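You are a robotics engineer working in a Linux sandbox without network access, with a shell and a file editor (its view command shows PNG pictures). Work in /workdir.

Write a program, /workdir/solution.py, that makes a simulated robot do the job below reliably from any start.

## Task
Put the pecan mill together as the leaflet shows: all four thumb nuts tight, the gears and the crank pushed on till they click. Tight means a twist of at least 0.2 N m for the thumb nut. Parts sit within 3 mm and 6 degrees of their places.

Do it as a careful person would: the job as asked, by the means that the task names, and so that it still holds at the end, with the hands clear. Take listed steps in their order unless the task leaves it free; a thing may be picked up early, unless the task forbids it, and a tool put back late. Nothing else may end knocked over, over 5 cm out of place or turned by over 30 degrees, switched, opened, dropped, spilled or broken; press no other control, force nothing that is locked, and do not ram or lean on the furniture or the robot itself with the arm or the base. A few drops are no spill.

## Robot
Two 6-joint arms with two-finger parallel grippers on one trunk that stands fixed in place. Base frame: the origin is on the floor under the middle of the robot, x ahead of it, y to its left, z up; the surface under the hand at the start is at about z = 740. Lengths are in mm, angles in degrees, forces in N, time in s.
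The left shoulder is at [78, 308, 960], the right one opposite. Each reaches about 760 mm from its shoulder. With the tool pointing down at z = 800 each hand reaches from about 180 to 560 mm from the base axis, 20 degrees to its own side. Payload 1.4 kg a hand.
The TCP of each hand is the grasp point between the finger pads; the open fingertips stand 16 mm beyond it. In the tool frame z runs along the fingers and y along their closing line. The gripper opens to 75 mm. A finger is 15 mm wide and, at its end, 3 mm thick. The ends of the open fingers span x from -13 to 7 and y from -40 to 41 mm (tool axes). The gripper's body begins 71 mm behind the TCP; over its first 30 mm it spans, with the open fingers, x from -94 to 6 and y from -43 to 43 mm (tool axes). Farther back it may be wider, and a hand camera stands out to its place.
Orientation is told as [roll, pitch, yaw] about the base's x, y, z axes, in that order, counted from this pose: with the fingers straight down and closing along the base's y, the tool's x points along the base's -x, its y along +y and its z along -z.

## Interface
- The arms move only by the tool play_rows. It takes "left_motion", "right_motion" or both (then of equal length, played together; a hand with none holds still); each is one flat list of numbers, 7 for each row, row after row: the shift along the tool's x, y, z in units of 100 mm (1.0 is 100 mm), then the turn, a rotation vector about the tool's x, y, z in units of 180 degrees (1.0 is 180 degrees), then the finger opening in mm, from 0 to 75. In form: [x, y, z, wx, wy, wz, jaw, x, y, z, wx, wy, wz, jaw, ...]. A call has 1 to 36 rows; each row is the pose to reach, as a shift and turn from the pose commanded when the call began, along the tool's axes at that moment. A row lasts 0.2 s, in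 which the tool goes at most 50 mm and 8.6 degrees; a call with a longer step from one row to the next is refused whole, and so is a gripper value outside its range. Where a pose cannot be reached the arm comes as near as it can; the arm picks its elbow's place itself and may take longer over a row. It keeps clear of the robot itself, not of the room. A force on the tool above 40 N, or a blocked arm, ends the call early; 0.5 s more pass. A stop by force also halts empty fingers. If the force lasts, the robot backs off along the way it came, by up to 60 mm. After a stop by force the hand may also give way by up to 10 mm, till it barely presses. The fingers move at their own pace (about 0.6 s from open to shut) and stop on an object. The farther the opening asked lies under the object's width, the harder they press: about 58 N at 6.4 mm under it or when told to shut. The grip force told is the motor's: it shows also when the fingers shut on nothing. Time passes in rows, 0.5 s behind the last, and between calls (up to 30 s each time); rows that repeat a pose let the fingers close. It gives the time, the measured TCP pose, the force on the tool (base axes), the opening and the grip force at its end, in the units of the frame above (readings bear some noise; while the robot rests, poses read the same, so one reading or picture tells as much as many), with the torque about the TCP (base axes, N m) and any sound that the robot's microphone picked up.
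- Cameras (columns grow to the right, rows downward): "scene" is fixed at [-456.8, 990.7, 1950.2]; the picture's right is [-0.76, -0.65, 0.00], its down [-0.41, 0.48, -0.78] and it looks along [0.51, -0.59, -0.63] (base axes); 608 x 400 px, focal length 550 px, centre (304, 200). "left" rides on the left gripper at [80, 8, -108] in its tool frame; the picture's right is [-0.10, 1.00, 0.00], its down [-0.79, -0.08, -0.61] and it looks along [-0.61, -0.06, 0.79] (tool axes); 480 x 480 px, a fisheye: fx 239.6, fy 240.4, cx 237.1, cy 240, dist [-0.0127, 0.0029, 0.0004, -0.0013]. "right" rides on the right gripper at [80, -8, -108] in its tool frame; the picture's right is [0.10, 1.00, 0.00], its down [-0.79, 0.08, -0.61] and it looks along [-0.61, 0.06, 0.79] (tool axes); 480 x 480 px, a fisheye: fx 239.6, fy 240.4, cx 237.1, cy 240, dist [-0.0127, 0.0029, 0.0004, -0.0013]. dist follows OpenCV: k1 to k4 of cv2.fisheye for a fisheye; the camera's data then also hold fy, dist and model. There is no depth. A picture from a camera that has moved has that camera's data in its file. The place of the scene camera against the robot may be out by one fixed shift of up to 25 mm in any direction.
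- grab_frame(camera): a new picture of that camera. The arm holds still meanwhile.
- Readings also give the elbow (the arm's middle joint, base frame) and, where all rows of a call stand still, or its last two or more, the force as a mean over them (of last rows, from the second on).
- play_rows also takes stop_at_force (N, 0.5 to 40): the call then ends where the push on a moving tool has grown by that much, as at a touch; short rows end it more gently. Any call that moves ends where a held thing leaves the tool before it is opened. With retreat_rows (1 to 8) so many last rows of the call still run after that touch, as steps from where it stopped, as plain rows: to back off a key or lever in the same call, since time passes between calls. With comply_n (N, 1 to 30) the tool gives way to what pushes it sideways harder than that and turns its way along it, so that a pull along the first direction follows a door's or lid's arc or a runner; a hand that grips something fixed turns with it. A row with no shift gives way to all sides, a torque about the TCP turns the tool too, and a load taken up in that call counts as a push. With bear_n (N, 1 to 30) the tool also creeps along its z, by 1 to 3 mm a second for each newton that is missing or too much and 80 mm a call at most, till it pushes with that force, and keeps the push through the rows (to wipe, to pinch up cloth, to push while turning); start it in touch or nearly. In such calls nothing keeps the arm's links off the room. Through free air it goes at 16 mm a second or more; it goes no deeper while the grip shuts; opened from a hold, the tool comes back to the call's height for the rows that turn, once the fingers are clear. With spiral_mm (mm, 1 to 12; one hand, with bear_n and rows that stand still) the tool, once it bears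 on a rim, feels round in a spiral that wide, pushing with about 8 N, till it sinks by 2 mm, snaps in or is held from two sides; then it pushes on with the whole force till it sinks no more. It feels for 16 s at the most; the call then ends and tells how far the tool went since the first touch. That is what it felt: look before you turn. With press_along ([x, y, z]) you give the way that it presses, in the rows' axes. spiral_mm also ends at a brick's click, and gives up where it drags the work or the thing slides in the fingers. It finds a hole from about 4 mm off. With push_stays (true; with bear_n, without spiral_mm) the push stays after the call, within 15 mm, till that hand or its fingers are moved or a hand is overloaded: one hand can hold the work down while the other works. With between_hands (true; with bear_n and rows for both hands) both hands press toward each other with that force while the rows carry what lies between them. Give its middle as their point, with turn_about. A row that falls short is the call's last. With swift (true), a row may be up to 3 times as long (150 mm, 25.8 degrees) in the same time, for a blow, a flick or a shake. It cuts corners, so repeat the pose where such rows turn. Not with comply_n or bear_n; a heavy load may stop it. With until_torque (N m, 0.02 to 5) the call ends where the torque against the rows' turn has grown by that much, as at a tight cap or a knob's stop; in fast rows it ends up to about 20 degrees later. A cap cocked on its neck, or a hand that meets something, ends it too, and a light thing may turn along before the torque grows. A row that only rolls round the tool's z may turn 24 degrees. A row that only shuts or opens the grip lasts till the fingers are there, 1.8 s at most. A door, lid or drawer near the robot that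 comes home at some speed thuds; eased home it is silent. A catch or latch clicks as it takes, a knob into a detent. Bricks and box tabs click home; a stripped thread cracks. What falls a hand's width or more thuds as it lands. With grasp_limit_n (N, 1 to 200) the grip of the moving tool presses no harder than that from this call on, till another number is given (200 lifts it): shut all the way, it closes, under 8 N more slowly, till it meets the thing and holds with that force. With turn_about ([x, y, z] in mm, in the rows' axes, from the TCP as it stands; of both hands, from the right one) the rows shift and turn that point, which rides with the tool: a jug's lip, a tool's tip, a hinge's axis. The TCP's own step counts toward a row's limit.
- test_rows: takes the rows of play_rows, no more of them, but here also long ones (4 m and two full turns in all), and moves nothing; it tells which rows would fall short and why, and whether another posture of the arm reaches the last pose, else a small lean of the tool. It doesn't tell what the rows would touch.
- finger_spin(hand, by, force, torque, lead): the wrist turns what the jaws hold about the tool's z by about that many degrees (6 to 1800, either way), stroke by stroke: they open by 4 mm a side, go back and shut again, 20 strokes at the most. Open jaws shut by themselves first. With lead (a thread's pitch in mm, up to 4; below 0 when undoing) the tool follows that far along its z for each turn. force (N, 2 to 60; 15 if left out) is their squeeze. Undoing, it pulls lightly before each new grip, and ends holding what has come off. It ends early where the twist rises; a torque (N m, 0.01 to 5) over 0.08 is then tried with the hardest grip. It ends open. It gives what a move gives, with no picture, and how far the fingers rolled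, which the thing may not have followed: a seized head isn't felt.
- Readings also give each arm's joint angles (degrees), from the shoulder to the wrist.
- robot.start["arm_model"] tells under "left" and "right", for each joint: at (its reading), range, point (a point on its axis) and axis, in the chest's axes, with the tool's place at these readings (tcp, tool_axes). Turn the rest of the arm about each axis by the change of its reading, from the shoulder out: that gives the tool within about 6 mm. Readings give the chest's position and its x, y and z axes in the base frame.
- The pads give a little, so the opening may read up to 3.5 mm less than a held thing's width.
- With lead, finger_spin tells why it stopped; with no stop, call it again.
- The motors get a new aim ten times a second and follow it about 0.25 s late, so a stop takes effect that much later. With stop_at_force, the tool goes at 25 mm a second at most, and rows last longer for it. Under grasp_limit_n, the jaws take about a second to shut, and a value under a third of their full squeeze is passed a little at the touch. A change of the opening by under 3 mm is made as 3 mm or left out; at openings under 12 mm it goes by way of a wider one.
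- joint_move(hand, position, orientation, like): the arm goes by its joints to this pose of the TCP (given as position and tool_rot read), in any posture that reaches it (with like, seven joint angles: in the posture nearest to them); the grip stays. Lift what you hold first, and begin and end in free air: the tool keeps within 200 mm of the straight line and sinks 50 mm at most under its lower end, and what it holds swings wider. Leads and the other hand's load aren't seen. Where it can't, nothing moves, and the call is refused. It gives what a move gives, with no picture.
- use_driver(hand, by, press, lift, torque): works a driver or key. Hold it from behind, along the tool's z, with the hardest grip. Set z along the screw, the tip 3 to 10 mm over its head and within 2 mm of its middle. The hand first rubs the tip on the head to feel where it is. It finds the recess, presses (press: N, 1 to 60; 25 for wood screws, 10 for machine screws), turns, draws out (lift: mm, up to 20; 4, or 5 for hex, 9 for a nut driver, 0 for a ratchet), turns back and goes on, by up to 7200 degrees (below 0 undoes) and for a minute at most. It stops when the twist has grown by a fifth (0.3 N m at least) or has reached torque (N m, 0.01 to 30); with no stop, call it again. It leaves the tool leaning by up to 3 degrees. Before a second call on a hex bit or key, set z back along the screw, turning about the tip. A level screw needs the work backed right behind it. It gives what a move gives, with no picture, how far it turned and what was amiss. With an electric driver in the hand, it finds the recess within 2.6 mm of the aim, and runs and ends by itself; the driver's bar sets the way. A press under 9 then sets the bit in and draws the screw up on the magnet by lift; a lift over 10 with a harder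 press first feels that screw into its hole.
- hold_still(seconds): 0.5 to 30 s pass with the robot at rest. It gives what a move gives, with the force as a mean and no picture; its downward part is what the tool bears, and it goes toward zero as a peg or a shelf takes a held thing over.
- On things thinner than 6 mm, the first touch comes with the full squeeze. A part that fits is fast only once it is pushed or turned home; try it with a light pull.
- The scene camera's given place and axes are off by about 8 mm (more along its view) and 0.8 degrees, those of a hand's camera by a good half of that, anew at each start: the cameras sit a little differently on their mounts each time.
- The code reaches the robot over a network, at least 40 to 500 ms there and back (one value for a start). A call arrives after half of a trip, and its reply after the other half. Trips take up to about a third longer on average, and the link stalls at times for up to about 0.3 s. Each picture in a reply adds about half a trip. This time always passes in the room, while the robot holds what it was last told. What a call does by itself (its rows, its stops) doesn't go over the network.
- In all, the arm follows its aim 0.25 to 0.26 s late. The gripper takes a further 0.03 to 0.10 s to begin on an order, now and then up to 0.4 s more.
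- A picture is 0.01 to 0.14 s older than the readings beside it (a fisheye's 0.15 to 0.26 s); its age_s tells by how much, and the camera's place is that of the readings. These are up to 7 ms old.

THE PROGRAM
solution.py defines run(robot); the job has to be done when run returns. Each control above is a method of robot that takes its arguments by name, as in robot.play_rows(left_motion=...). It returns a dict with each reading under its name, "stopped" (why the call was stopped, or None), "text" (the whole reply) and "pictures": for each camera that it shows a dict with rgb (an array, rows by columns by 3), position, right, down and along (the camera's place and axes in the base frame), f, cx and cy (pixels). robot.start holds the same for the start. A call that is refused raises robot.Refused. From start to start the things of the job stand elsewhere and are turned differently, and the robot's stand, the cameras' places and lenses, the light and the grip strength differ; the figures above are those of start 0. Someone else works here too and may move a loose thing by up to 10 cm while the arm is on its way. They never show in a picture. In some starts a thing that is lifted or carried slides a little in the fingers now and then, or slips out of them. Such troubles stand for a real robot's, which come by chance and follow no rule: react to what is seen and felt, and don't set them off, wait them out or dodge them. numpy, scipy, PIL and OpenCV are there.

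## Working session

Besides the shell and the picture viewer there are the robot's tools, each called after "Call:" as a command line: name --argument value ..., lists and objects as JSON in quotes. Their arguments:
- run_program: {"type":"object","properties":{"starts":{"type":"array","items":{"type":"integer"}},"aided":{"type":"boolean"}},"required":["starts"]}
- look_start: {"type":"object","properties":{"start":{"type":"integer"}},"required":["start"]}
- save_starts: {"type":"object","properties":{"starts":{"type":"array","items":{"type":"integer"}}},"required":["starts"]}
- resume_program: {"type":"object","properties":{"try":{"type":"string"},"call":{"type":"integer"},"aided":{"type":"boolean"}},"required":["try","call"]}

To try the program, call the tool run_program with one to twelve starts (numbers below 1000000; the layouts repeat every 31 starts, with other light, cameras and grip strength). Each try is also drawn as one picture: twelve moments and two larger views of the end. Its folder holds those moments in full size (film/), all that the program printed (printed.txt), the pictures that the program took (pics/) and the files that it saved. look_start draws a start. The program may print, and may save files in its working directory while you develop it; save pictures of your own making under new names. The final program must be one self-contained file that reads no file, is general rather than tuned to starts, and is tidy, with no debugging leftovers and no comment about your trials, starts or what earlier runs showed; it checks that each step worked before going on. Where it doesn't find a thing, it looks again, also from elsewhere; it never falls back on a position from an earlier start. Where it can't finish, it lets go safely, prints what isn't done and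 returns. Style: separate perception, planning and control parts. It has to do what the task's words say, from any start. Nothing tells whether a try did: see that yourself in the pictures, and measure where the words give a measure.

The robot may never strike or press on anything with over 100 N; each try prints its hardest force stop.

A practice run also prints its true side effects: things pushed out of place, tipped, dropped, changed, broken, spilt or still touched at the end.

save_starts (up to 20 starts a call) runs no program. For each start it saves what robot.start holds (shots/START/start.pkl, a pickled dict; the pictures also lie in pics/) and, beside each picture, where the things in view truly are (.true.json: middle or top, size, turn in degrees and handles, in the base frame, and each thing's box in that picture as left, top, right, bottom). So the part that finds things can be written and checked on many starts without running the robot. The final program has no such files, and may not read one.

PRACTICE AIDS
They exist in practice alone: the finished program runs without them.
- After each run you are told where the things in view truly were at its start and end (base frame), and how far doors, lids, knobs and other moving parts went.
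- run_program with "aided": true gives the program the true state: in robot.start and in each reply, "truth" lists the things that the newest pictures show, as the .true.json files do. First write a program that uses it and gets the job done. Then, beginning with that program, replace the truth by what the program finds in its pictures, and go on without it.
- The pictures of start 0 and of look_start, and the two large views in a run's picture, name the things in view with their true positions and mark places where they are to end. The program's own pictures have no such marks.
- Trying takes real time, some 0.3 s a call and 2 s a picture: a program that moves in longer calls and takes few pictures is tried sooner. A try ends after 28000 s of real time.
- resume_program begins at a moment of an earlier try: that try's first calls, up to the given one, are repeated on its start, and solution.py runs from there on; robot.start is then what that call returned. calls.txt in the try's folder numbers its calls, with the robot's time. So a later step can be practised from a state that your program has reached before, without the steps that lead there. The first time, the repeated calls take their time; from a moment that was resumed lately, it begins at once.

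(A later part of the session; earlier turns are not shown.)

```bash
cd /workdir; cat src/43_finder*
```

```text
# ---------------------------------------------------------------- perception: finding parts

PAINTS = ("grey", "silver", "black", "white", "blue", "brass", "brown", "wooden")
LAYERS = np.array([4.0, 13.0, 22.0, 31.0, 42.0])
CELL = 4.0


def ramp(value, zero, one):
    return np.clip((value - zero) / (one - zero), 0, 1)


def paint_maps(view, window=np.s_[:, :]):
    """For each pixel and each of the paints, how well they agree: from 0 to 255."""
    light, red, blue = cv2.split(view.tint(window))
    rgb = np.float32(view.rgb[window]) + 8
    bluish = np.maximum(ramp(blue, 0.4, 0.55), ramp(rgb[..., 2] / rgb[..., 0], 1.1, 1.3) * ramp(red, -0.15, -0.25))
    grey = ramp(blue, 0.05, 0.15) * ramp(blue, 0.55, 0.42) * ramp(red, -0.01, -0.08)
    black = np.maximum(grey * ramp(light, 0.0, -0.35), ramp(light, -0.7, -1.1) * ramp(blue, -0.3, -0.1) * ramp(red, 0.25, 0.1))
    white = ramp(blue, 0.02, 0.11) * (1 - bluish) * ramp(red, 0.01, -0.05) * ramp(light, -0.7, -0.25)
    brown = ramp(red + 0.55 * blue, 0.02, 0.06) * ramp(light, -0.05, -0.2) * ramp(red, 0.35, 0.25) * ramp(blue, -0.2, -0.08)
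    wooden = ramp(abs(light), 0.12, 0.35) * ramp(blue, 0.13, 0.06) * ramp(blue, -0.6, -0.4) * ramp(red, 0.4, 0.3)
    return np.uint8(255 * np.dstack([grey, grey, black, white, bluish, ramp(blue, -0.3, -0.55), brown, wooden]))


def sight_lines(view, screens, rim=0):
    """The pixels that are taken neither by the hand nor by the screens (shapes with their places on the bench)."""
    mask, there = np.zeros_like(view.open_sight, np.uint8), inv(view.camera)
    for shape, place in screens:
        mask |= silhouette(view, shape, there @ place)
    return view.open_sight & (cv2.dilate(mask, np.ones((2 * rim + 1,) * 2)) == 0)


@lru_cache(maxsize=None)
def stencils(kind, rest):
    """For each turn of a lying part, weights on the cells round it: for its paints inside it, against them beside it."""
    place, period = (kind.rests + kind.tumbles)[rest]
    half = int(np.hypot(*apply(place, kind.shape.corners)[:, :2].T).max() / CELL) + 5
    grid = np.stack(np.meshgrid(*[CELL * np.arange(-half, half + 1)] * 2, LAYERS, indexing="ij"), axis=-1)
    coats = {paint: Shape([Piece(p.corners) for p in kind.shape.pieces if p.paint == paint])
             for paint in {p.paint for p in kind.shape.pieces} - {None}}
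    found = {}
    for yaw in np.arange(0, max(period, 1), 15 if half < 22 else 10):
        points = apply(inv(spin(Z, yaw) @ place), grid.reshape(-1, 3))
        found[yaw] = []
        for paint, coat in coats.items():
            depth = coat.depth(points).reshape(grid.shape[:-1])
            inside = ramp(depth, 1.5, -1.5)
            beside = (depth.min(axis=2, keepdims=True) > 7) & (depth < 15) & inside.any(axis=(0, 1))
            weights = (inside / inside.sum() - beside / beside.sum()) / len(coats)
            found[yaw] += [(PAINTS.index(paint), layer, np.float32(weights[..., layer]))
                           for layer in range(len(LAYERS)) if weights[..., layer].any()]
    return found


Guess = namedtuple("Guess", "score kind place usual")


class PaintVotes:
    """For cells above a stretch of the bench, the share of the pictures that show each paint there."""

    def __init__(self, views, screens, low=(100, -720), high=(900, 720)):
        self.grid = bench_grid(CELL, TABLE + LAYERS, low, high).astype(np.float32)
        votes, seen = np.zeros(self.grid.shape[:-1] + (len(PAINTS),), np.float32), np.float32(0.02)
        for view in views:
            points = apply(np.float32(inv(view.camera)), self.grid)
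            pixels = view.project(points)
            weight = view.sample(pixels, np.uint8(sight_lines(view, screens)))
            weight *= (250 / np.linalg.norm(points, axis=-1)) ** 4
            votes += weight[..., None] * view.sample(pixels, paint_maps(view))
            seen = seen + weight
        self.shares = np.ascontiguousarray((votes / (255 * seen[..., None])).transpose(3, 2, 0, 1))

    def guesses(self, kind, count, fallen):
        """The likeliest spots for a kind of part; for each the ways that it may lie there, the best first."""
        rests = kind.rests + kind.tumbles * fallen
        ways = [(rest, yaw) for rest in range(len(rests)) for yaw in stencils(kind, rest)]
        scores = np.array([sum(cv2.filter2D(self.shares[paint, layer], -1, weights)
                               for paint, layer, weights in stencils(kind, rest)[yaw]) for rest, yaw in ways])
        best = scores.max(axis=0)
        peaks = np.argwhere((best >= cv2.dilate(best, np.ones((9, 9)))) & (best > 0.1))
        for i, j in peaks[np.argsort(-best[tuple(peaks.T)])[:count]]:
            near = np.s_[max(i - 4, 0):i + 5, max(j - 4, 0):j + 5]
            spots = self.grid[near][:, :, 0, :2].reshape(-1, 2)
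            guesses = [Guess(score[near].max(), kind, flat_pose(*spots[score[near].argmax()], yaw, TABLE) @ rests[rest].place, rest == 0)
                       for (rest, yaw), score in zip(ways, scores)]
            yield sorted((g for g in guesses if g.score > 0.6 * best[i, j]), key=lambda g: -g.score)


def screens_for(view, things):
    there = inv(view.camera)
    return [view.hand] + [(shape, there @ place, 1.0) for shape, place in things]


def near_things(things, spot, reach=170):
    return [(shape, place) for shape, place in things if np.linalg.norm(apply(place, shape.centre) - spot) < shape.radius + reach]


def best_views(views, shape, place, things, count):
    """The pictures that show a thing the largest and least hidden."""
    points = apply(place, shape.centre + 0.6 * (shape.corners[::len(shape.corners) // 8] - shape.centre))
    rated = []
    for view in views:
        camera = view.camera
        clear = view.sample(view.project(apply(inv(camera), points)), np.uint8(view.open_sight))[:] > 0
        for screen, at in things:
            clear &= ~screen.hides(apply(inv(at), points), apply(inv(at), camera[:3, 3]), 3.0)
        rated.append(clear.mean() ** 2 / np.linalg.norm(camera[:3, 3] - points.mean(axis=0)))
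    return [views[k] for k in np.argsort(rated)[::-1][:count] if rated[k] > 1 / 900]


def paint_match(view, shape, place, screens):
    """By how much more a shape's paints show within its outline than round it."""
    whole = silhouette(view, shape, place)
    window = cv2.dilate(whole, np.ones((13, 13)))
    x, y, w, h = cv2.boundingRect(window)
    crop, sight = np.s_[y:y + h, x:x + w], view.open_sight.copy()
    for screen, at, _ in screens[1:]:
        sight &= (silhouette(view, screen, at) == 0) | (at[2, 3] > place[2, 3])
    around = (window > cv2.dilate(whole, np.ones((5, 5))))[crop] & sight[crop]
    if not around.any():
        return 0.0
    maps, matches = paint_maps(view, crop) / 255, []
    for paint in {p.paint for p in shape.pieces} - {None}:
        within = (silhouette(view, shape, place, [p for p in shape.pieces if p.paint == paint]) & sight)[crop] > 0
        if within.any():
            shown = maps[..., PAINTS.index(paint)]
            matches.append(shown[within].mean() - shown[around].mean())
    return np.mean(matches or [0.0])


Find = namedtuple("Find", "score kind place sightings likeness", defaults=((), 0.0))


def measure(kind, start, views, screens, calibration):
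    """Fits a lying part in several pictures at once, and rates how well it matches them: above 1 is a match."""
    shape, place = kind.shape, start
    doubts = [calibration.doubt(view, start) for view in views]
    for reach, sideways, yaw in ((9, 6, 6), (4, 1.5, 1.5)):
        loose = bench_doubt(place, sideways, min(sideways, kind.lift), yaw)
        fits = [search_shape(view, shape, inv(view.camera) @ place, doubt + loose, hidden, reach)
                for view, doubt, hidden in zip(views, doubts, screens)]
        measures = [(view.camera @ fit.place, (fit_noise(fit) + doubt) / (fit.score + 0.01) ** 2)
                    for view, fit, doubt in zip(views, fits, doubts)]
        place = merge(start, bench_doubt(start, 20, kind.lift, 20, 0.02), measures)
        if np.mean(sorted(fit.score for fit in fits)[-3:]) < 0.55 * kind.pass_mark:
            return Find(0.0, kind, start)
    matches = np.array(sorted((fit.score, paint_match(view, shape, fit.place, hidden)) for view, fit, hidden in zip(views, fits, screens)))
    score = matches[-3:].mean(axis=0) @ (1, 0.3) / kind.pass_mark
    return Find(score, kind, place, list(zip(views, fits)), matches.mean(axis=0).sum() if kind.small else score)


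def examine(guesses, views, things, calibration):
    """Tries the ways that a part may lie at a spot against the edges in the best pictures."""
    kind, spot = guesses[0].kind, guesses[0].place
    things = near_things(things, spot[:3, 3])
    views = best_views(views, kind.shape, spot, things, 5)
    if len(views) < 2:
        return Find(0.0, kind, spot)
    screens = [screens_for(view, things) for view in views]

    def promise(guess):
        return 0.5 * guess.score + 0.05 * guess.usual + np.mean([
            likely_shifts(view, kind.shape, inv(view.camera) @ guess.place, hidden, 9, 1)[0][1]
            for view, hidden in zip(views[:3], screens)])

    rivals, finds = sorted(guesses[:60 if kind.small else 24], key=promise, reverse=True) if len(guesses) > 1 else guesses, []
    while rivals and len(finds) < (7 if kind.small else 3) and (not finds or finds[0][0].score > 0):
        finds.append((measure(kind, rivals[0].place, views, screens, calibration), rivals[0]))
        rivals = [g for g in rivals if gap(g.place, finds[-1][1].place @ kind.turns)[1].min() > 40]
    likest = max(finds, key=lambda tried: tried[0].likeness * (1 + (0.02 if kind.small else 0.04) * tried[1].usual))[0]
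    return likest._replace(score=max(find.score for find, _ in finds))


def overlaps(kind, place, things):
    core = apply(place, kind.shape.centre + 0.7 * (kind.balls[:, :3] - kind.shape.centre))
    return any(np.mean(shape.depth(apply(inv(at), core)) < 7) > 0.3 for shape, at in near_things(things, place[:3, 3], 60))


def find_parts(kind, count, fallen, votes, views, things, calibration):
    """Up to so many matches or near matches for a kind of part, apart from the things that are known."""
    finds = []
    for guesses in votes.guesses(kind, 8 + 4 * count, fallen):
        taken = things + [(kind.shape, find.place) for find in finds if find.score > 1.08]
        if len(taken) == len(things) + count:
            break
        if not overlaps(kind, guesses[0].place, taken):
            finds.append(examine(guesses, views, taken, calibration))
    chosen = []
    for find in sorted(finds, key=lambda find: -find.score):
        if find.score > 0.75 and not overlaps(kind, find.place, things + [(kind.shape, other.place) for other in chosen]):
            chosen.append(find)
    return chosen[:count]


def bare_share(views, screens):
    """For each cell of the bench, the share of the pictures that show nothing there but wood or the screens."""
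    grid = bench_grid(CELL)[:, :, 0]
    votes = seen = 0.1
    for view in views:
        light, red, blue = cv2.split(view.tint(np.s_[:, :]))
        rough = cv2.morphologyEx(light, cv2.MORPH_GRADIENT, np.ones((3, 3)))
        bare = ramp(rough, 0.22, 0.12) * ramp(abs(blue + 0.05), 0.2, 0.13) * ramp(abs(red + 0.5 * blue), 0.07, 0.04)
        points = apply(inv(view.camera), grid)
        pixels = view.project(points)
        weight = view.sample(pixels, np.uint8(sight_lines(view, screens, 5))) * np.minimum(1, 330 / np.linalg.norm(points, axis=-1)) ** 4
        votes, seen = votes + weight * view.sample(pixels, cv2.erode(bare, np.ones((3, 3)))), seen + weight
    return votes / seen
```

```bash
cd /workdir; cat src/45_kit* src/48_bench*
```

```text
# ---------------------------------------------------------------- planning: how parts are held and where they go

Grip = namedtuple("Grip", "tool width cost")
Rest = namedtuple("Rest", "place period")  # a part's place over a spot of the bench, and the turn that leaves it alike
SPINS = np.array([spin(Z, a) for a in range(0, 360, 15)])
FINGER_PADS = ((-3, 0, 0), (-1, 0, 8))


def carried(poses, balls):
    """The balls at each of the poses."""
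    centres = balls[:, :3] @ poses[..., :3, :3].swapaxes(-1, -2) + poses[..., None, :3, 3]
    return np.concatenate([centres, np.broadcast_to(balls[:, 3:], centres.shape[:-1] + (1,))], axis=-1)


def pinches(spot, closing, width, pads=FINGER_PADS, cost=0.0, either_way=False):
    """Grips with the pads on a spot of a part, closing along an axis, the fingers coming from all round it."""
    y = unit(closing)
    x = unit(np.cross(y, Z if abs(y[2]) < 0.9 else X))
    base = pose(spot, np.c_[x, y, np.cross(x, y)])
    return [Grip(base @ spin(Z, flip) @ spin(Y, angle) @ shift(*np.negative(pad)), width, cost + pad[2] / 16)
            for flip in ((0, 180) if either_way else (0,)) for angle in range(0, 360, 10) for pad in pads]


class Kind:
    """A kind of part: its shape, the turns that leave it alike, the ways that it can lie, and the grips that it allows."""

    def __init__(self, name, pieces, turns, rests, grips, pass_mark, weight, pitch=2.0, lift=0.3, skew_limit=12, margin=0.3, tips=()):
        self.name, self.shape, self.turns, self.rests = name, Shape(pieces, pitch), np.array(turns), rests
        self.tumbles = [self._tipped(unit(down)) for down in tips]  # the ways that it may lie after a fall
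        self.pass_mark, self.weight, self.lift, self.skew_limit = pass_mark, weight, lift, skew_limit
        self.small = self.shape.radius < 30  # too small for a picture to tell its distance and its lean
        skin = Shape(pieces, 7.0).outline(1e4 * unit((1, 2, 3)))[0]
        self.balls = np.c_[skin, np.full(len(skin), 1.5)]
        self.grips = [grip for grip in grips if self._clears(grip, margin)]
        lying = carried(rests[0].place @ np.array([g.tool for g in self.grips]), hand_balls(40))
        self.handy = (lying[..., 2] - lying[..., 3]).min(axis=1) > 1.5  # the grips that the bench top leaves room for

    def _tipped(self, down):
        place = pose(rotation=Rotation.align_vectors([-Z, X], [down, np.cross(down, (1, 2, 3))], (1e6, 1))[0].as_matrix())
        place = place @ shift(*-self.shape.centre)
        return Rest(shift(z=-apply(place, self.shape.corners)[:, 2].min()) @ place, 360 if any(down[:2]) else self.rests[0].period)

    def _clears(self, grip, margin):
        """True if the open fingers come to a grip without touching the part."""
        ways = (carried(grip.tool @ shift(z=-back), hand_balls(grip.width + 6)) for back in (0, 7, 14, 21, 28, 36))
        return all(np.min(self.shape.depth(balls[:, :3]) - balls[:, 3]) > margin for balls in ways)


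@lru_cache(maxsize=None)
def hand_balls(jaw):
    """Balls (x, y, z, radius; tool axes) that fill the fingers, the gripper's body and its camera."""
    balls = []
    sections = np.array(FINGER[::-1])
    for z in (14, 11, 7, 3, -1, -5, -10, -15, -21, -28, -36, -46, -58):
        back, front, thick = [np.interp(z, sections[:, 0], sections[:, k]) for k in (1, 2, 3)]
        for x in np.linspace(back + thick / 2, front - thick / 2, 5):
            balls += [(x, side * (jaw + thick) / 2, z, thick / 2) for side in SIGNS]
    balls += [(x, y, -82, 17) for x in (-82, -56, -30, -5) for y in (-32, -11, 11, 32)]
    balls += [(-44, 0, z, 38) for z in (-110, -135, -166)] + [(x, 0, -110, 13) for x in (5, 20, 35, 50, 65)]
    return np.array(balls + [(80, y, -108, 22) for y in (-8, 8)])


def bearing_kind(paint, height, notched_on_top):
    grips = [g for x, cost in ((0, 0), (-8, 0.3), (8, 0.3), (-32, 2), (32, 2))
             for g in pinches((x, 0, height - 7), Y, 10, ((-3, 0, 8),), cost)]
    grips += [g for x in (-32, 32) for g in pinches((x, 0, height / 2), Z, height, ((0, 0, 12),), 2, True)]
    rests = [Rest(shift(), 180), Rest(shift(y=height / 2, z=5) @ LEVEL, 360)]
    return Kind(f"{paint} bearing", bearing_pieces(paint, height, notched_on_top), SPINS[::12], rests, grips, 0.76, 0.2,
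                lift=3, skew_limit=48, tips=(X,))


def roller_kind(name, paint, crank_end):
    ends = [Grip(pose((dx, 0, 23.5), np.diag([-1, 1, -1])) @ spin(Z, flip), 65, 0) for flip in (0, 180) for dx in (-3, 0, 3)]
    return Kind(name, roller_pieces(paint, crank_end), [spin(Y, a) for a in range(0, 360, 6)],
                [Rest(shift(z=z), 360) for z in (29, 18)], ends + pinches((0, 0, 0), X, 36, ((-3, 0, 2),), 1), 0.63, 3.0, lift=4)


def hopper_kind():
    wall = pinches((0, -35.5, 48), (0, 0.984, 0.179), 3.2, ((-3, 0, 2),), either_way=True)
    grips = wall + [g._replace(tool=spin(Z, 90) @ g.tool) for g in wall]
    grips += [g for x, y in ((0, -44), (-79, 0)) for g in pinches((x, y, PLATE / 2), Z, PLATE, ((0, 0, 6),), 6, True)
              if g.tool[:2, 2] @ unit((x, y)) < -0.9]
    return Kind("hopper", hopper_pieces(), SPINS[::12], [Rest(shift(), 180)], grips, 0.7, 3.4, pitch=3,
                tips=(Z, (0, -4, 1), (-17, 0, 15)))


def box_kind():
    spots = [((i * 33.9, y, 34), X, cost) for i in SIGNS for y, cost in ((-22, 0), (38, 0.5))]
    spots += [((i * 17, y, 35), Y, cost) for i in SIGNS for y, cost in ((-39.4, 0.5), (56.4, 1))]
    grips = [g for spot, closing, cost in spots for g in pinches(spot, closing, 3.2, ((-3, 0, 3),), cost, True)]
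    return Kind("catch box", box_pieces(), SPINS[:1], [Rest(shift(), 360)], grips, 0.64, 0.8, pitch=3, margin=2.5, tips=(X, -X, Y))


def pushed_box_kind():
    """The catch box with, for grips, the poses in which open fingers touch its front on both sides of the knob, or shut ones the knob."""
    both = [(g, -41, 47) for a in (-25, 0, 25) for g in pinches((0, 0, 18), turn(Y, a) @ X, 36, ((0, 0, 15),), abs(a) / 80, True)]
    shut = [(g, -58.3, 31) for a in range(0, 180, 30) for g in pinches((0, 0, 19), turn(Y, a) @ X, -4, ((0, 0, 15),), 1.2, True)]
    shut += [(g._replace(tool=spin(X, a) @ g.tool), -58.3, 31) for a in (20, 30)
             for g in pinches((0, 0, 19), Y, -4, ((0, 0, 15),), 1.2, True) if g.tool[2, 2] < -0.7]
    pushes = []
    for grip, front, height in both + shut:
        if grip.tool[1, 2] > 0.3 and grip.tool[2, 2] < 0:
            balls = carried(grip.tool, hand_balls(grip.width + 6))
            reach = (balls[:, 1] + balls[:, 3])[balls[:, 2] < height].max()
            pushes.append(Grip(shift(y=front - 0.5 - reach) @ grip.tool, grip.width, grip.cost - 15 / 16))
    return Kind("catch box", box_pieces(), SPINS[:1], [Rest(shift(), 360)], pushes, 0.64, 0.0, pitch=3)


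def head_on(grip, degrees=31):
    """True for a grip on a hub that can push hard along the hub's axis."""
    return grip.tool[2, 2] < -np.cos(np.radians(degrees)) and np.hypot(*grip.tool[:2, 3]) < 12


def gear_kind(paint, weight):
    grips = [g for g in pinches((0, 0, 16), Y, 20, ((-1, 0, 9), (0, 0, 11), (0, 0, 13))) if head_on(g)]
    grips += [g for g in pinches((0, 0, 4.5), Y, 42, ((0, 0, 10),), 2) if g.tool[2, 2] > 0.1]
    return Kind(f"{paint} gear", gear_pieces(paint), SPINS, [Rest(shift(), 0)], grips, 0.72, weight, tips=(Y, (0, 18, 17), Z))


def crank_kind():
    rests = [Rest(shift(y=30, z=12.3) @ spin(X, 2.8) @ spin(Y, 85 * i) @ shift(z=-20), 360) for i in SIGNS] + [Rest(shift(y=30), 360)]
    grips = [g._replace(cost=g.cost + 2 + 2 * g.tool[2, 2]) for a in range(0, 180, 45) for z in (13, 15)
             for g in pinches((0, 0, z), turn(Z, a) @ Y, 21, ((0, 0, 10),), (z - 13) / 4, True) if head_on(g, 95)]
    grips += pinches((0, -31, 2.5), Z, 4, ((0, 0, 10),), 1, True)
    return Kind("crank", crank_pieces(), SPINS[:1], rests, grips, 0.76, 0.8, margin=1.5)


def frame_kind():
    webs = [g for i in SIGNS for y in (-20, -10, 0, 10, 20) for z in (112, 124, 137)
            for g in pinches((47 * i, y, z), X, 6, ((-3, 0, 0),), (abs(y) + z - 112) / 40, True)]
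    walls = [g for x, y in STUDS for z in (115, 135) for g in pinches((x, y, z), Y, 18, ((-3, 0, 0),), 1.5, True)]
    return Kind("mill frame", frame_pieces(), SPINS[:1], [Rest(shift(), 360)], webs + walls, 0.5, 25.0, pitch=4)


def knob_grips(height, width):
    return [g for a in (0, 30, 60) for g in pinches((0, 0, height), turn(Z, a) @ Y, width)]


def guard_kind():
    grips = knob_grips(37, 13.6) + [g for g in pinches((0, 21, 2), Z, 4, ((0, 0, 9),), 2, True) if g.tool[1, 2] < -0.6]
    return Kind("finger guard", guard_pieces(), SPINS[::6], [Rest(shift(), 90)], grips, 0.76, 0.3, tips=((0, 9, 4),))


def lid_kind():
    grips = knob_grips(31, 24) + [g for g in pinches((0, 34, 10.7), Z, 4.5, ((0, 0, 9),), 2, True) if g.tool[1, 2] < -0.6]
    return Kind("hopper lid", lid_pieces(), SPINS[::6], [Rest(shift(), 90)], grips, 0.76, 0.3, tips=((0, 31, 39),))


def nut_kind():
    grips = pinches((0, 0, 11), Y, 26, ((0, 0, 7), (0, 0, 10)))
    grips += [g for g in pinches((0, 0, 11), Y, 26, ((0, 0, 12),), 1) if g.tool[2, 2] > 0.5]
    return Kind("thumb nut", nut_pieces(), SPINS, [Rest(shift(), 0)], grips, 0.97, 0.1, tips=((0, 7, -10), Y, Z))


MILL, BOX, HOPPER, CRANK = frame_kind(), box_kind(), hopper_kind(), crank_kind()
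WHITE, BLUE = bearing_kind("white", 25, True), bearing_kind("blue", 34.5, False)
BLACK_ROLLER, SILVER_ROLLER = roller_kind("black roller", "black", False), roller_kind("silver roller", "silver", True)
ROLLERS = BLACK_ROLLER, SILVER_ROLLER
BLACK_GEAR, BRASS_GEAR = gear_kind("black", 0.3), gear_kind("brass", 1.0)
GUARD, LID, NUT = guard_kind(), lid_kind(), nut_kind()
KIT = {BLUE: 2, BRASS_GEAR: 1, BLACK_GEAR: 1, HOPPER: 1, LID: 1, BLACK_ROLLER: 1, SILVER_ROLLER: 1, CRANK: 1, GUARD: 1, NUT: 4,
       BOX: 1, WHITE: 2}  # those that are easiest to tell come first
PLAY = {BOX: 8.0, WHITE: 7.0, BLUE: 7.0, HOPPER: 6.0, NUT: 4.5, BLACK_GEAR: 9.0, BRASS_GEAR: 9.0, CRANK: 9.0}  # mm short, yet in


class Seat:
    """A part's place in the mill's axes, the way that it comes from (up to where it is free), how far short of its
    place it stops before it is screwed or pressed home, the grips that serve, and by how much it must come from above."""

    def __init__(self, kind, place, lead, short=0.0, serves=lambda grip: True, rise=0.0):
        self.kind, self.place, self.out, self.lead = kind, place, unit(lead), np.linalg.norm(lead) - short
        self.hover = (self.lead + 12) * self.out + rise * Z  # where the hand takes aim
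        self.serves, self.serving = serves, np.array([serves(grip) for grip in kind.grips])
        self.play = PLAY.get(kind, 3.5)
        self.twist = 9.0 if kind in (BLACK_GEAR, BRASS_GEAR) else 1.5  # degrees, to and fro, where it catches
        self.stops = shift(*short * self.out) @ place @ (SPINS if kind is CRANK else kind.turns)


BOX_START = Seat(BOX, shift(0, -66, 7.5), -52 * Y, rise=16)
BOX_SEAT = Seat(BOX, shift(0, -22.3, 8), -47 * Y)
BOX_PUSH = Seat(pushed_box_kind(), BOX_SEAT.place, -52 * Y)
WHITE_SEATS = [Seat(WHITE, shift(0, y, SILL), 68 * Z) for y in (SLOT_Y, -SLOT_Y)]
ROLLER_SEATS = [Seat(kind, shift(x, 0, AXLE_Z), 45 * Z) for kind, x in zip(ROLLERS, (-AXLE_X, AXLE_X))]
BLUE_SEATS = [Seat(BLUE, shift(0, y, AXLE_Z), 43 * Z) for y in (SLOT_Y, -SLOT_Y)]
HOPPER_SEAT = Seat(HOPPER, shift(z=TOP), 28 * Z)
NUT_SEATS = [Seat(NUT, shift(x, y, TOP + PLATE + 1), 24 * Z, 7) for x, y in STUDS]
PRESS_SEATS = [Seat(BLACK_GEAR, shift(-AXLE_X, -55, AXLE_Z) @ LEVEL, -26 * Y, 3, head_on),
               Seat(BRASS_GEAR, shift(AXLE_X, -55, AXLE_Z) @ LEVEL, -43 * Y, 3, head_on),
               Seat(CRANK, shift(AXLE_X, -75, AXLE_Z) @ LEVEL, -24 * Y, 3, lambda grip: head_on(grip, 75))]
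GUARD_SEAT = Seat(GUARD, shift(z=157), 61 * Z)
LID_SEAT = Seat(LID, shift(z=202), 20 * Z)
LEAFLET = [BOX_SEAT, *WHITE_SEATS, *ROLLER_SEATS, *BLUE_SEATS, HOPPER_SEAT, *NUT_SEATS, *PRESS_SEATS, GUARD_SEAT, LID_SEAT]
# ---------------------------------------------------------------- planning: what is known of the bench

CELLS = bench_grid(CELL)[:, :, 0, :2]


def cell_of(points):
    index = np.round((points[..., :2] - CELLS[0, 0]) / CELL).astype(int)
    return tuple(np.clip(index[..., k], 0, CELLS.shape[k] - 1) for k in (0, 1))


def footprint(*things):
    """The cells within the convex outline of shapes at their places."""
    rows, columns = cell_of(np.vstack([apply(place, shape.corners) for shape, place in things]))
    return cv2.fillConvexPoly(np.zeros(CELLS.shape[:2], np.uint8), cv2.convexHull(np.int32(np.c_[columns, rows])), 1) > 0


def opened(cells, size):
    return cv2.morphologyEx(np.uint8(cells), cv2.MORPH_OPEN, np.ones((size, size))) > 0


class Clutter:
    """Whatever else stands on the bench, as an obstacle. Wide things are taken to rise away from the robot."""

    def __init__(self, covered):
        height = np.float32(opened(covered, 9))[::2, ::2]
        for row in range(1, len(height)):
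            height[row] *= min(1, row) * np.minimum(height[row - 1] + 4 * CELL, 270)
        levels = np.arange(1, 330, 2 * CELL)
        self.distance = np.float16(2 * CELL * distance_transform_edt(height[..., None] < levels) - CELL)
        self.corners = np.array([[*CELLS[0, 0], TABLE], [*CELLS[-1, -1], TABLE + 270]])

    def depth(self, points):
        rows, columns = cell_of(points)
        levels = np.clip(np.round((points[:, 2] - TABLE) / (2 * CELL)).astype(int), 0, self.distance.shape[2] - 1)
        return self.distance[rows // 2, columns // 2, levels]


def grounded(kind, place):
    """A measured place of a part, raised if it has the part sunk in the bench."""
    return shift(z=max(0.0, TABLE - apply(place, kind.shape.corners)[:, 2].min())) @ place


class Part:
    def __init__(self, kind, place, tried=()):
        self.kind, self.place = kind, grounded(kind, place)
        self.tried = tried  # tool poses at which a part of its kind has not been taken well
        self.put_back = 0  # how often it has been laid down again for want of a sure hold

    @property
    def doubt(self):
        return bench_doubt(self.place, 6, self.kind.lift, 4)


class Bench:
    """The mill's place, the places of its seated parts in its axes, the loose parts, and what else takes up room."""

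    def __init__(self, mill):
        self.mill, self.seated, self.turned, self.loose, self.cradles = mill, {}, {}, [], []
        self.fixed, self.shunned = [], []  # parts that cannot be moved aside, and places of the mill that have not served
        self.spurned, self.handled = [], set()  # arms and grips that have not served, and kinds that may have fallen
        self.tried = defaultdict(list)
        self.covered, self.top, self.clutter = np.zeros(CELLS.shape[:2], bool), np.zeros(CELLS.shape[:2], bool), []

    def add(self, kind, place):
        self.loose.append(Part(kind, place, self.tried[kind]))
        if kind in ROLLERS and place[2, 3] > TABLE + 23.5:
            self.cradles.append((CRADLE, flat_pose(*place[:2, 3], heading(place[:3, 1]) - 90, place[2, 3])))
            self.match_rollers()

    def match_rollers(self):
        """Rollers that share a cradle point the same way, which the silver one's long shaft shows best."""
        pair = [part for kind in ROLLERS for part in self.loose if part.kind is kind and part.place[2, 3] > TABLE + 23.5]
        if len(pair) == 2 and pair[0].place[:3, 1] @ pair[1].place[:3, 1] < -0.9:
            pair[0].place = pair[0].place @ spin(Z, 180)

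    def lacking(self, *held):
        """How many parts of each kind are not accounted for."""
        known = [thing.kind for thing in [*self.loose, *self.seated, *held]]
        return {kind: count - known.count(kind) for kind, count in KIT.items() if count > known.count(kind)}

    def things(self, *without):
        """Shapes with their places, but for some loose parts or seats."""
        return ([(FRAME, self.mill)] + self.cradles
                + [(seat.kind.shape, self.mill @ place) for seat, place in self.seated.items() if seat not in without]
                + [(part.kind.shape, part.place) for part in self.loose if part not in without])

    def obstacles(self, *without):
        return [(ROBOT, np.eye(4))] + self.things(*without)

    def chart(self, bare):
        """Takes note of the cells that do not look bare. Between and behind the known things there surely is bench."""
        things = self.things()
        self.top |= footprint(*things, *[(shape, shift(150, 100 * i) @ place) for shape, place in things for i in SIGNS])
        self.covered = opened(~bare, 2)
        self.clutter = [(Clutter(self.covered & ~footprint(*things)), np.eye(4))]

    def room(self, without=(), kept_free=False):
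        """For each cell the distance to the nearest thing; the bench is taken to end just beyond its sure part."""
        taken = self.covered | kept_free | (distance_transform_edt(~self.top) > 12 / CELL)
        for thing in self.things(*without):
            taken |= footprint(thing)
        return CELL * distance_transform_edt(~taken)
```

```bash
cd /workdir; cat src/66_fitting* 
```

```text
# ---------------------------------------------------------------- control: work on the mill

DRAG_FORCE, DRAG_RADIUS = 9.0, 0.075  # the frame's friction on the bench (N), and how far from its middle that acts (m)
DRAG_GIVE = 6.0  # mm by which the arm and the grip give way in a drag


def grasp_mill(shop, hand, tool, jaw):
    """Shuts a hand on the mill at a pose in its axes. Gives the mill's place as that hand sees it."""
    shop.go(hand, shop.bench.mill @ tool @ shift(z=-50), jaw)
    planned = shop.bench.mill
    mill = shop.look_at_mill(hand, hand.look())
    if gap(planned, mill)[0] > 15:
        raise Trouble("the mill stands a little elsewhere")
    hand.glide(mill @ tool, pace=3)
    hand.grip(0)
    if hand.width < EMPTY:
        raise Trouble("the fingers have missed the mill")
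    return mill


def drag(shop, way):
    """Slides the frame along a way, or along as much of it as one grip allows. False if no grip allows any."""
    bench = shop.bench
    arm, grip, count = plan_drag(shop.arms, bench, way, bench.clutter)
    if not arm:
        arm, grip, count = plan_drag(shop.arms, bench, way, [])
    if not arm:
        return False
    log("drag", arm.side, grip.width, count, len(way), "to", way[count - 1][:2, 3].round(), round(yaw_of(way[count - 1])))  #D
    hand = shop.call(arm)
    held = inv(upright(grasp_mill(shop, hand, grip.tool, grip.width + 18))) @ hand.tool
    places = [blend(a, b, share) for a, b in zip(way, way[1:count]) for share in (0.5, 1)]
    far, wide = gap(*places[-2:])
    beyond, extra = blend(*places[-2:], 1 + DRAG_GIVE / (far + 1.3 * wide + 0.5)), np.zeros(3)
    places += [beyond] * 5
    try:
        for here, there in zip([way[0]] + places, places):
            if here is not there:
                step, angle = (there - here)[:3, 3] / 1000, np.radians(wrap(yaw_of(there) - yaw_of(here)))
                rate = np.hypot(np.linalg.norm(step), DRAG_RADIUS * angle) + 1e-6
                force = DRAG_FORCE * step / rate
                torque = DRAG_FORCE * DRAG_RADIUS ** 2 * angle / rate + np.cross(-there[:3, :3] @ held[:3, 3] / 1000, force)[2]
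            pull = force + np.r_[extra[:2], 6.0]
            hand.lean(there @ held, pull, (torque + extra[2]) * Z + np.cross(-0.025 * Z, pull))
            rise = (hand.tool - there @ held)[2, 3]
            miss = np.r_[(there @ held - hand.tool)[:2, 3], wrap(yaw_of(there) - yaw_of(hand.tool @ inv(held)))]
            extra = np.clip(0.95 * extra + miss * (0.15, 0.15, 0.06) * (2 if there is beyond else 1), (-12, -12, -1.2), (12, 12, 1.2))
            log("  drag", miss, round(rise, 1), extra, hand.read("force"), hand.width, true_mill_now(shop))  #D
            if np.linalg.norm(miss[:2]) > 60:
                raise Trouble("the mill does not follow the hand")
            if rise > 10:  # it begins to tip
                hand.lean(shift(z=-rise) @ shift(*-0.1 * rise * force) @ hand.tool, np.zeros(3))
                break
            if there is beyond and np.linalg.norm(miss * (1, 1, 1.3)) < 3.5:
                break
    finally:
        bench.mill = upright(hand.tool @ inv(held))
        hand.release(grip.width + 18)
    bench.mill = upright(shop.look_at_mill(hand, hand.look(), 8, 3))
    return True


def stand_mill(shop):
    """Stands the frame where the hands reach all its seats, and clears the room round it."""
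    bench, goal, drags = shop.bench, None, 0
    for _ in range(12):
        if holder(shop):
            set_aside(shop, holder(shop), bench.mill, footprint((LANE, bench.mill)))
        drags *= goal is not None
        shove = plan_shove(shop.arms, bench, goal, drags)
        if not shove:
            raise Trouble("there is no place for the mill within reach")
        goal = shove.way[-1]
        log("shove", goal[:2, 3].round(), round(yaw_of(goal)), len(shove.way), [p.kind.name for p in shove.in_the_way])  #D
        for part in dict.fromkeys(shove.in_the_way + stranded(shop.arms, bench, goal)):
            if not move_aside(shop, part, goal, shove.kept_free) and part in shove.in_the_way:
                bench.fixed.append(part)
        if any(part in bench.fixed for part in shove.in_the_way):
            goal = None
        elif sum(gap(bench.mill, goal)) < 0.1:
            return
        elif (drags := drags + 1) > 5 or not drag(shop, shove.way):
            bench.shunned.append(goal)
            goal = None
    raise Trouble("the mill does not come to its place")


HOPS = (0, 3, -3, 6, 0, -6)  # mm toward the camera, which tells a held part's distance the least


class Insertion:
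    """A held part on its way into a seat."""

    def __init__(self, hand, seat, mill, stop):
        self.hand, self.seat, self.grip = hand, seat, hand.hold.grip.tool
        self.goal, self.out, self.probes = mill @ stop, mill[:3, :3] @ seat.out, 0
        self.across = unit(np.cross(self.out, (self.goal @ self.grip @ hand.arm.mount - self.goal)[:3, 3] + 0.1 * X))

    @property
    def short(self):
        return self.out @ (self.hand.tool @ inv(self.grip) - self.goal)[:3, 3]

    def move_to(self, short):
        self.hand.glide(shift(*short * self.out) @ self.goal @ self.grip, pace=2.5)

    def probe(self, hop, short):
        """Hops aside and feels round in a spiral, pressing lightly and twisting to and fro. True if the part sinks."""
        step, shares = hop * np.cross(self.across, self.out), np.linspace(0, 1, 27)[1:]
        place = shift(*step + short * self.out) @ self.goal
        if self.probes:
            self.hand.glide(shift(*4 * self.out) @ self.hand.tool, shift(*4 * self.out) @ place @ self.grip, pace=2)
        places = [pose(place[:3, 3] + 4.5 * r * turn(self.out, angle) @ self.across,
                       turn(self.out, self.seat.twist * r * np.sin(np.radians(1.7 * angle))) @ place[:3, :3])
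                  for r, angle in zip(np.sqrt(shares) * np.minimum(1, 13 * (1 - shares)), 810 * shares + 110 * self.probes)]
        self.hand.follow(self.hand.arm.joints(np.array(places) @ self.grip), -min(1.7 + 0.4 * self.probes, 3) * self.out)
        self.probes += 1
        log("  probe", hop, round(self.short, 1), self.goal[:3, :3].T @ (self.hand.tool @ inv(self.grip) - shift(*short * self.out) @ self.goal)[:3, 3])  #D
        if self.short < short - 3:
            self.goal = shift(*step) @ self.goal
        return self.short < short - 3

    def feel_in(self):
        """Lets the part in along its way, feeling round wherever it catches. True if it gets there."""
        for _ in range(30):
            aim = max(self.short - 8, -3)
            self.move_to(aim)
            short = self.short
            log("  in", round(aim, 1), round(short, 1), self.goal[:3, :3].T @ (self.hand.tool @ inv(self.grip) - shift(*short * self.out) @ self.goal)[:3, 3])  #D
            if short > max(aim + 4, 2):
                for hop in HOPS[:max(10 - self.probes, 0)]:
                    if self.probe(hop, short):
                        break
                    if self.seat.kind is not NUT and self.is_in():
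                        return True
                else:
                    break
            elif aim == -3:
                break
        return self.is_in()

    def is_in(self):
        """A picture tells the depth too roughly to show that a part has gone onto a stud or a shaft."""
        return self.short < self.seat.play and (self.seat not in NUT_SEATS + PRESS_SEATS or self.is_captive())

    def is_captive(self):
        """True if the part stays where it is when it is pushed lightly to all sides."""
        here, sides = self.hand.tool, np.array([self.across, np.cross(self.across, self.out)])
        ends = []
        for side in (sides[0], -sides[0], sides[1], -sides[1]):
            self.hand.glide(shift(*8 * side) @ here, pace=3)
            ends.append((self.hand.tool - here)[:3, 3] @ side)
        forth, back = np.reshape(ends, (2, 2)).T
        log("  captive", forth, back, round(self.short, 1))  #D
        self.hand.glide(shift(*(forth - back) / 2 @ sides) @ here, pace=3)
        return max(forth + back) < (7 if self.seat.kind is NUT else 9)

    def draw_out(self):
        """Draws the part back out with a light pull. False if it sticks."""
        while (short := self.short) < self.seat.lead - 4:
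            with suppress(Trouble):
                self.move_to(min(short + 10, self.seat.lead + 3))
            log("  out", round(self.short, 1))  #D
            if self.short < short + 2:
                return False
        return True


def take_aim(shop, hand):
    """Measures the held part and the mill in one picture, and gives the mill's place."""
    view = hand.look()
    if check_hold(hand, view):
        raise Trouble(f"the {hand.hold.kind.name} has slid in the fingers")
    return shop.look_at_mill(hand, view)


def look_from_aside(shop, hand, mill):
    """Lets the other hand measure a held part against the mill. A hand's own camera tells its distance and lean but roughly."""
    hold, helper, bench = hand.hold, shop.other(hand), shop.bench
    place, fingers = hand.tool @ inv(hold.grip.tool), (hand_shape(round(hand.width)), hand.tool)
    spot = apply(place, hold.kind.shape.centre)
    choices = shop.vantages(helper, spot, CLOSE, bench.things())
    rays = spot - (helper.arm.tool(choices) @ helper.arm.mount)[:, :3, 3]
    merits = abs(unit(rays) @ hand.tool[:3, 1]) - np.linalg.norm(rays, axis=1) / 600
    for joints in choices[np.argsort(-merits)[:30:10]]:
        with suppress(NoWay, Stopped):
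            shop.go(helper, joints, SLIM)
            view = helper.look()
            there, mill_match = sight_mill(view, bench, shop.calibration, [(hold.kind.shape, place), fingers])
            tool, match = sight_grip(view, hold.kind, hold.grip.tool, there @ inv(mill) @ hand.tool, fingers[0], bench.things())
            log("  aside", round(merits.max(), 2), round(mill_match, 2), round(match, 2), pose_step(inv(hold.grip.tool) @ tool))  #D
            if mill_match > 0.45 and match > 0.75:
                hold.grip, hold.taken, hold.doubt = hold.grip._replace(tool=tool), tool, 0.3
                break
    shop.park(helper)


def insert(shop, hand, seat, stop):
    """Brings a held part to its stop, and gives that insertion."""
    hold, mill, mouth = hand.hold, shop.bench.mill, seat.lead * seat.out
    log("insert", seat.kind.name, hand.name, "z", (mill @ stop @ hold.grip.tool)[:3, 2])  #D

    def out_by(step):
        return mill @ shift(*step) @ stop @ hold.grip.tool

    shop.go(shop.call(hand.arm), out_by(seat.hover))
    for again in range(3):
        mill = take_aim(shop, hand)
        if again or hold.doubt > 1:
            look_from_aside(shop, hand, mill)
        hand.arrive(out_by(0.7 * mouth + 0.3 * seat.hover), 0.7 * mill[:3, :3] @ (mouth - seat.hover))
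        mill = take_aim(shop, hand)
        hand.glide(out_by(0.2 * mouth + 0.8 * seat.hover), out_by(mouth), pace=3)
        log("  mouth", apply(inv(mill) @ hand.tool @ inv(hold.grip.tool), seat.kind.shape.centre), true_seat(shop, seat, shift(*mouth) @ stop))  #D
        insertion = Insertion(hand, seat, mill, stop)
        with suppress(Trouble):
            if insertion.feel_in():
                return insertion
        if hand.width < EMPTY:
            raise PartAstray(Part(seat.kind, mill @ stop))
        if not insertion.draw_out() and insertion.short < seat.play + 3:
            return insertion
        hand.glide(out_by(seat.hover), pace=3)
    hold.lost = True
    raise Awkward(f"the {seat.kind.name} does not go in")


def look_at_seat(shop, view, seat, wanted):
    """The mill's place in a picture, and the step from a wanted place to a part that has been put in, if that shows."""
    bench = shop.bench
    mill = shop.look_at_mill(shop.hand(view.arm), view)
    seen, match = sight_part(view, seat.kind, mill @ bench.seated[seat], bench.things(seat), spread(2, 3, 3, 2, 2, 2))
    log("  confirm", seat.kind.name, round(match, 2), pose_step(inv(mill @ wanted) @ seen), true_seat(shop, seat, wanted))  #D
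    return mill, pose_step(inv(mill @ wanted) @ seen) if match > (0.72 if seat.kind is NUT else 0.6) else None


def shows_seated(shop, seat, hand=None):
    """Whether a part that has been let go shows in its seat: from where a hand is, or else from elsewhere."""
    bench, left = shop.bench, shop.bench.seated[seat]
    limits = (4, 4, 4, 5, 5) if seat.kind is NUT else (5, 5, 9, 90, 90)

    def sits(view):
        for stop in [seat.place, left] if seat.kind is CRANK else [left]:  # a crank swings down
            bench.seated[seat] = stop
            with suppress(MillAstray):
                offset = look_at_seat(shop, view, seat, stop)[1]
                if offset is not None and (seat is BOX_START or np.all(abs(offset[:5]) < limits)):
                    return True
        return False

    return bool(hand and sits(hand.look())) or any(map(sits, shop.gaze_near((bench.mill @ left)[:3, 3], 5)))


def confirm(shop, seat, hand=None):
    """Makes sure that a part which has been felt to go into its seat has stayed there."""
    if not shows_seated(shop, seat, hand):
        stop = shop.bench.seated.pop(seat)
        shop.search([(shop.bench.mill @ stop)[:3, 3]])
        if seat.kind not in shop.lacking():
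            raise Trouble(f"the {seat.kind.name} has not stayed in its place")
        print(f"The {seat.kind.name} has been felt to go in; no picture shows it there, and none elsewhere.")
        log("UNSEEN", seat.kind.name)  #D
        shop.bench.seated[seat] = stop


def put_in(shop, seat):
    """Fetches a part, brings it into its seat and lets it go there."""
    if seat in shop.bench.seated:
        return confirm(shop, seat)
    hand, stop = fetch(shop, seat)
    shop.link.heard = ""
    insertion = insert(shop, hand, seat, stop)
    if seat in PRESS_SEATS:
        press_home(shop, insertion)
        stop = shift(*-3 * seat.out) @ stop
    shop.bench.seated[seat], shop.bench.turned[seat] = stop, 0.0
    let_go(hand)
    hand.withdraw()
    confirm(shop, seat, hand)


def slide_box_home(shop):
    """Pushes the catch box all the way in with both fingertips, steering it to the middle."""
    bench = shop.bench
    if BOX_START not in bench.seated:
        put_in(shop, BOX_START)
    costs = seat_costs(shop.arms, BOX_PUSH, bench.mill, bench.obstacles(BOX_START))
    if costs.min() == np.inf:
        raise OutOfReach("no hand reaches the catch box's front")
    side, k = np.unravel_index(costs.argmin(), costs.shape)
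    hand, push = shop.call(shop.arms[side]), BOX_PUSH.kind.grips[k]
    log("push", hand.name, (bench.mill @ push.tool)[:3, 2], round(costs.min(), 1))  #D
    shop.go(hand, bench.mill @ shift(*BOX_PUSH.hover) @ BOX_SEAT.place @ push.tool, push.width + SEAT_SLACK)
    mill, offset = look_at_seat(shop, hand.look(), BOX_START, BOX_SEAT.place)
    if offset is None:
        offset = pose_step(inv(BOX_SEAT.place) @ bench.seated[BOX_START])
    way = [mill @ shift(share * offset[0], y) @ BOX_SEAT.place @ push.tool for share, y in ((1, offset[1]), (0, -6), (0, 2))]
    hand.glide(*way, pace=3)
    hand.lean(way[-1], 3 * mill[:3, 1])
    left = -(inv(mill) @ hand.tool @ inv(push.tool) - BOX_SEAT.place)[1, 3]
    if left > -7:
        bench.seated[BOX_START] = shift(y=-max(left, 0)) @ BOX_SEAT.place
    hand.withdraw(35)
    offset = look_at_seat(shop, hand.look(), BOX_START, BOX_SEAT.place)[1]
    log("  pushed", round(left, 1), offset)  #D
    if not (-7 < left < 2.5 or offset is not None and abs(offset[1]) < 2.5):
        raise Awkward("the catch box does not slide home")
    bench.seated[BOX_SEAT] = bench.seated.pop(BOX_START)


def press_against(shop, insertion, brace):
    """Pushes a part on, harder and harder, while the other hand holds the mill at a pose in its axes, if one is given."""
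    hand, helper, out = insertion.hand, shop.other(insertion.hand), insertion.out
    try:
        if brace is not None:
            grasp_mill(shop, helper, brace, BRACE_JAW)
        steady = helper.tool
        for again in range(2):
            if again:
                insertion.probe(0, insertion.short)
            home = shift(*-3 * out) @ hand.tool
            for force in range(8, 18 if brace is None else 36, 4):
                if brace is not None and force % 8 == 0:
                    helper.lean(steady, bracing(-(force + 2) * out))
                hand.lean(home, -force * out)
                log("  press", force, brace is not None, (hand.tool - home)[:3, 3], hand.read("force"), (helper.tool - steady)[:3, 3], shop.link.heard)  #D
                if shop.link.clicked:
                    return
            hand.relax()
            helper.relax()
    finally:
        hand.relax()
        if helper.jaw in (0, BRACE_JAW) and brace is not None:
            helper.release(BRACE_JAW)


def press_home(shop, insertion):
    """Pushes a held gear or crank on till it clicks, while the other hand steadies the mill by its hopper."""
    hand, helper, failure = insertion.hand, shop.other(insertion.hand), OutOfReach
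    hand.relax()
    choices = plan_braces(helper.arm, shop.bench.mill, hand.arm, hand.tool)
    log("  braces", len(choices), "short", round(insertion.short, 1), shop.link.heard)  #D
    for brace in choices[:5:2] + [None]:
        if not shop.link.clicked and failure is OutOfReach:
            with suppress(Trouble):
                press_against(shop, insertion, brace)
                failure = OutOfReach if brace is None else Awkward
    if not shop.link.clicked:
        with suppress(Trouble):
            shop.park(helper)
        if insertion.draw_out():
            hand.hold.lost = True
            raise failure(f"the {hand.hold.kind.name} does not click")
        print(f"The {hand.hold.kind.name} holds against a pull, but no click has been heard.")


NUT_PITCH, NUT_RISE, TIGHT = 1.1, 7.0, 0.3  # mm a turn; mm from the thread's start to the plate; N m
LIGHT_JAW = 23.5  # holds a nut lightly enough to slip on it when it is snug


class Strokes:
    """Clockwise strokes on a nut, through some of a sweep's poses."""

    def __init__(self, hand, seat, mill, sweep, turned):
        self.hand, self.axis, self.tools, self.at, self.turned = hand, mill @ seat.place, mill @ sweep.tools, sweep.entry, turned

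    @property
    def height(self):
        """How far the nut has yet to come down, by the count of its turns."""
        return max(0.0, NUT_RISE - NUT_PITCH * self.turned)

    def make(self, first, last, jaw, anew=True):
        """Goes back with open fingers, if anew, and then forth. Gives the twist at the end, or None if the fingers have slipped off."""
        way, low = [self.hand.arm.joints(shift(z=self.height - dip) @ self.tools) for dip in (0, 3 * (jaw == LIGHT_JAW))]
        back = [self.at, *np.linspace(self.at, first, abs(self.at - first) + 1, dtype=int)] * anew
        shut, forth = [first] * anew * (1 if jaw else 3), [*range(first + 1, last + 1), last]
        try:
            self.hand.follow([*way[back + shut], *low[forth]], jaw=[SWEEP_JAW] * len(back) + [jaw] * len(shut + forth))
        except Stopped:
            self.at = int(abs(way - self.hand.joints).max(axis=1).argmin())
            return None
        self.at, self.turned = last, self.turned + (jaw < SWEEP_JAW) * (last - first) * SWEEP_STEP / 360
        return self.hand.twist(self.axis)

    def run_down(self):
        """Turns the nut with a light grip till it is snug."""
        idle = self.make(0, len(self.tools) - 1, SWEEP_JAW) or 0.0
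        while self.turned < 8:
            twist = self.make(0, len(self.tools) - 1, LIGHT_JAW)
            log("  stroke", round(self.turned, 1), twist and round(twist - idle, 2), "w", self.hand.width)  #D
            if twist is None or self.hand.width < LIGHT_JAW + 0.5 or twist - idle > 0.12 and self.turned > 5:
                return

    def tighten(self):
        """Turns the nut with the hardest grip, bit by bit, till it resists enough. True if it does."""
        firsts = range(0, len(self.tools) - 2, 2)
        idle = [self.make(first, first + 2, SWEEP_JAW, not first) or 0.0 for first in firsts]
        for _ in range(4):
            rises = []
            for first, free in zip(firsts, idle):
                twist = self.make(first, first + 2, 0, not first)
                log("  hard", first, round(self.turned, 1), twist and round(twist - free, 2), "w", self.hand.width, true_nut(DEV.shop, DEV.seat))  #D
                if twist is None or self.hand.width < 19:
                    return False
                rises.append(twist - free)
                if rises[-1] > 1.4 * TIGHT or min([0, *rises][-2:]) > TIGHT:
                    return True
        return False


def screw_down(shop, seat):
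    """Runs a nut down its stud and tightens it."""
    bench = shop.bench
    if seat not in bench.seated:
        put_in(shop, seat)
    sweep = plan_sweep(shop.arms, seat, bench.mill, bench.obstacles(seat))
    if not sweep.arm:
        raise OutOfReach("no hand can turn the thumb nut")
    hand, entry = shop.call(sweep.arm), sweep.tools[sweep.entry]
    log("screw", hand.name, len(sweep.tools), "tilt", round(np.degrees(np.arccos(-entry[2, 2]))))  #D
    DEV.shop, DEV.seat = shop, seat  #D
    shop.go(hand, bench.mill @ shift(z=SWEEP_HOVER) @ entry, SWEEP_JAW)
    mill = shop.look_at_mill(hand, hand.look())
    hand.arrive(mill @ shift(z=NUT_RISE + 13) @ entry, -8 * Z)
    mill = shop.look_at_mill(hand, hand.look())
    hand.glide(mill @ shift(z=NUT_RISE) @ entry, pace=2.5)
    strokes = Strokes(hand, seat, mill, sweep, bench.turned.get(seat, 0.0))
    try:
        strokes.run_down()
        tight = strokes.turned > 5 and strokes.tighten()
    finally:
        bench.turned[seat] = min(strokes.turned, 5.5)
        hand.relax()
        hand.grip(SWEEP_JAW)
        hand.glide(*(mill @ sweep.tools[np.linspace(strokes.at, sweep.entry, 6).round().astype(int)]),
                   mill @ shift(z=SWEEP_HOVER) @ entry, pace=8)
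    bench.seated[seat] = shift(z=strokes.height) @ seat.place
    if not tight and not shows_seated(shop, seat, hand):
        raise PartAstray(Part(NUT, bench.mill @ bench.seated.pop(seat)))
    if not tight:
        raise Awkward("the thumb nut does not come tight")
```

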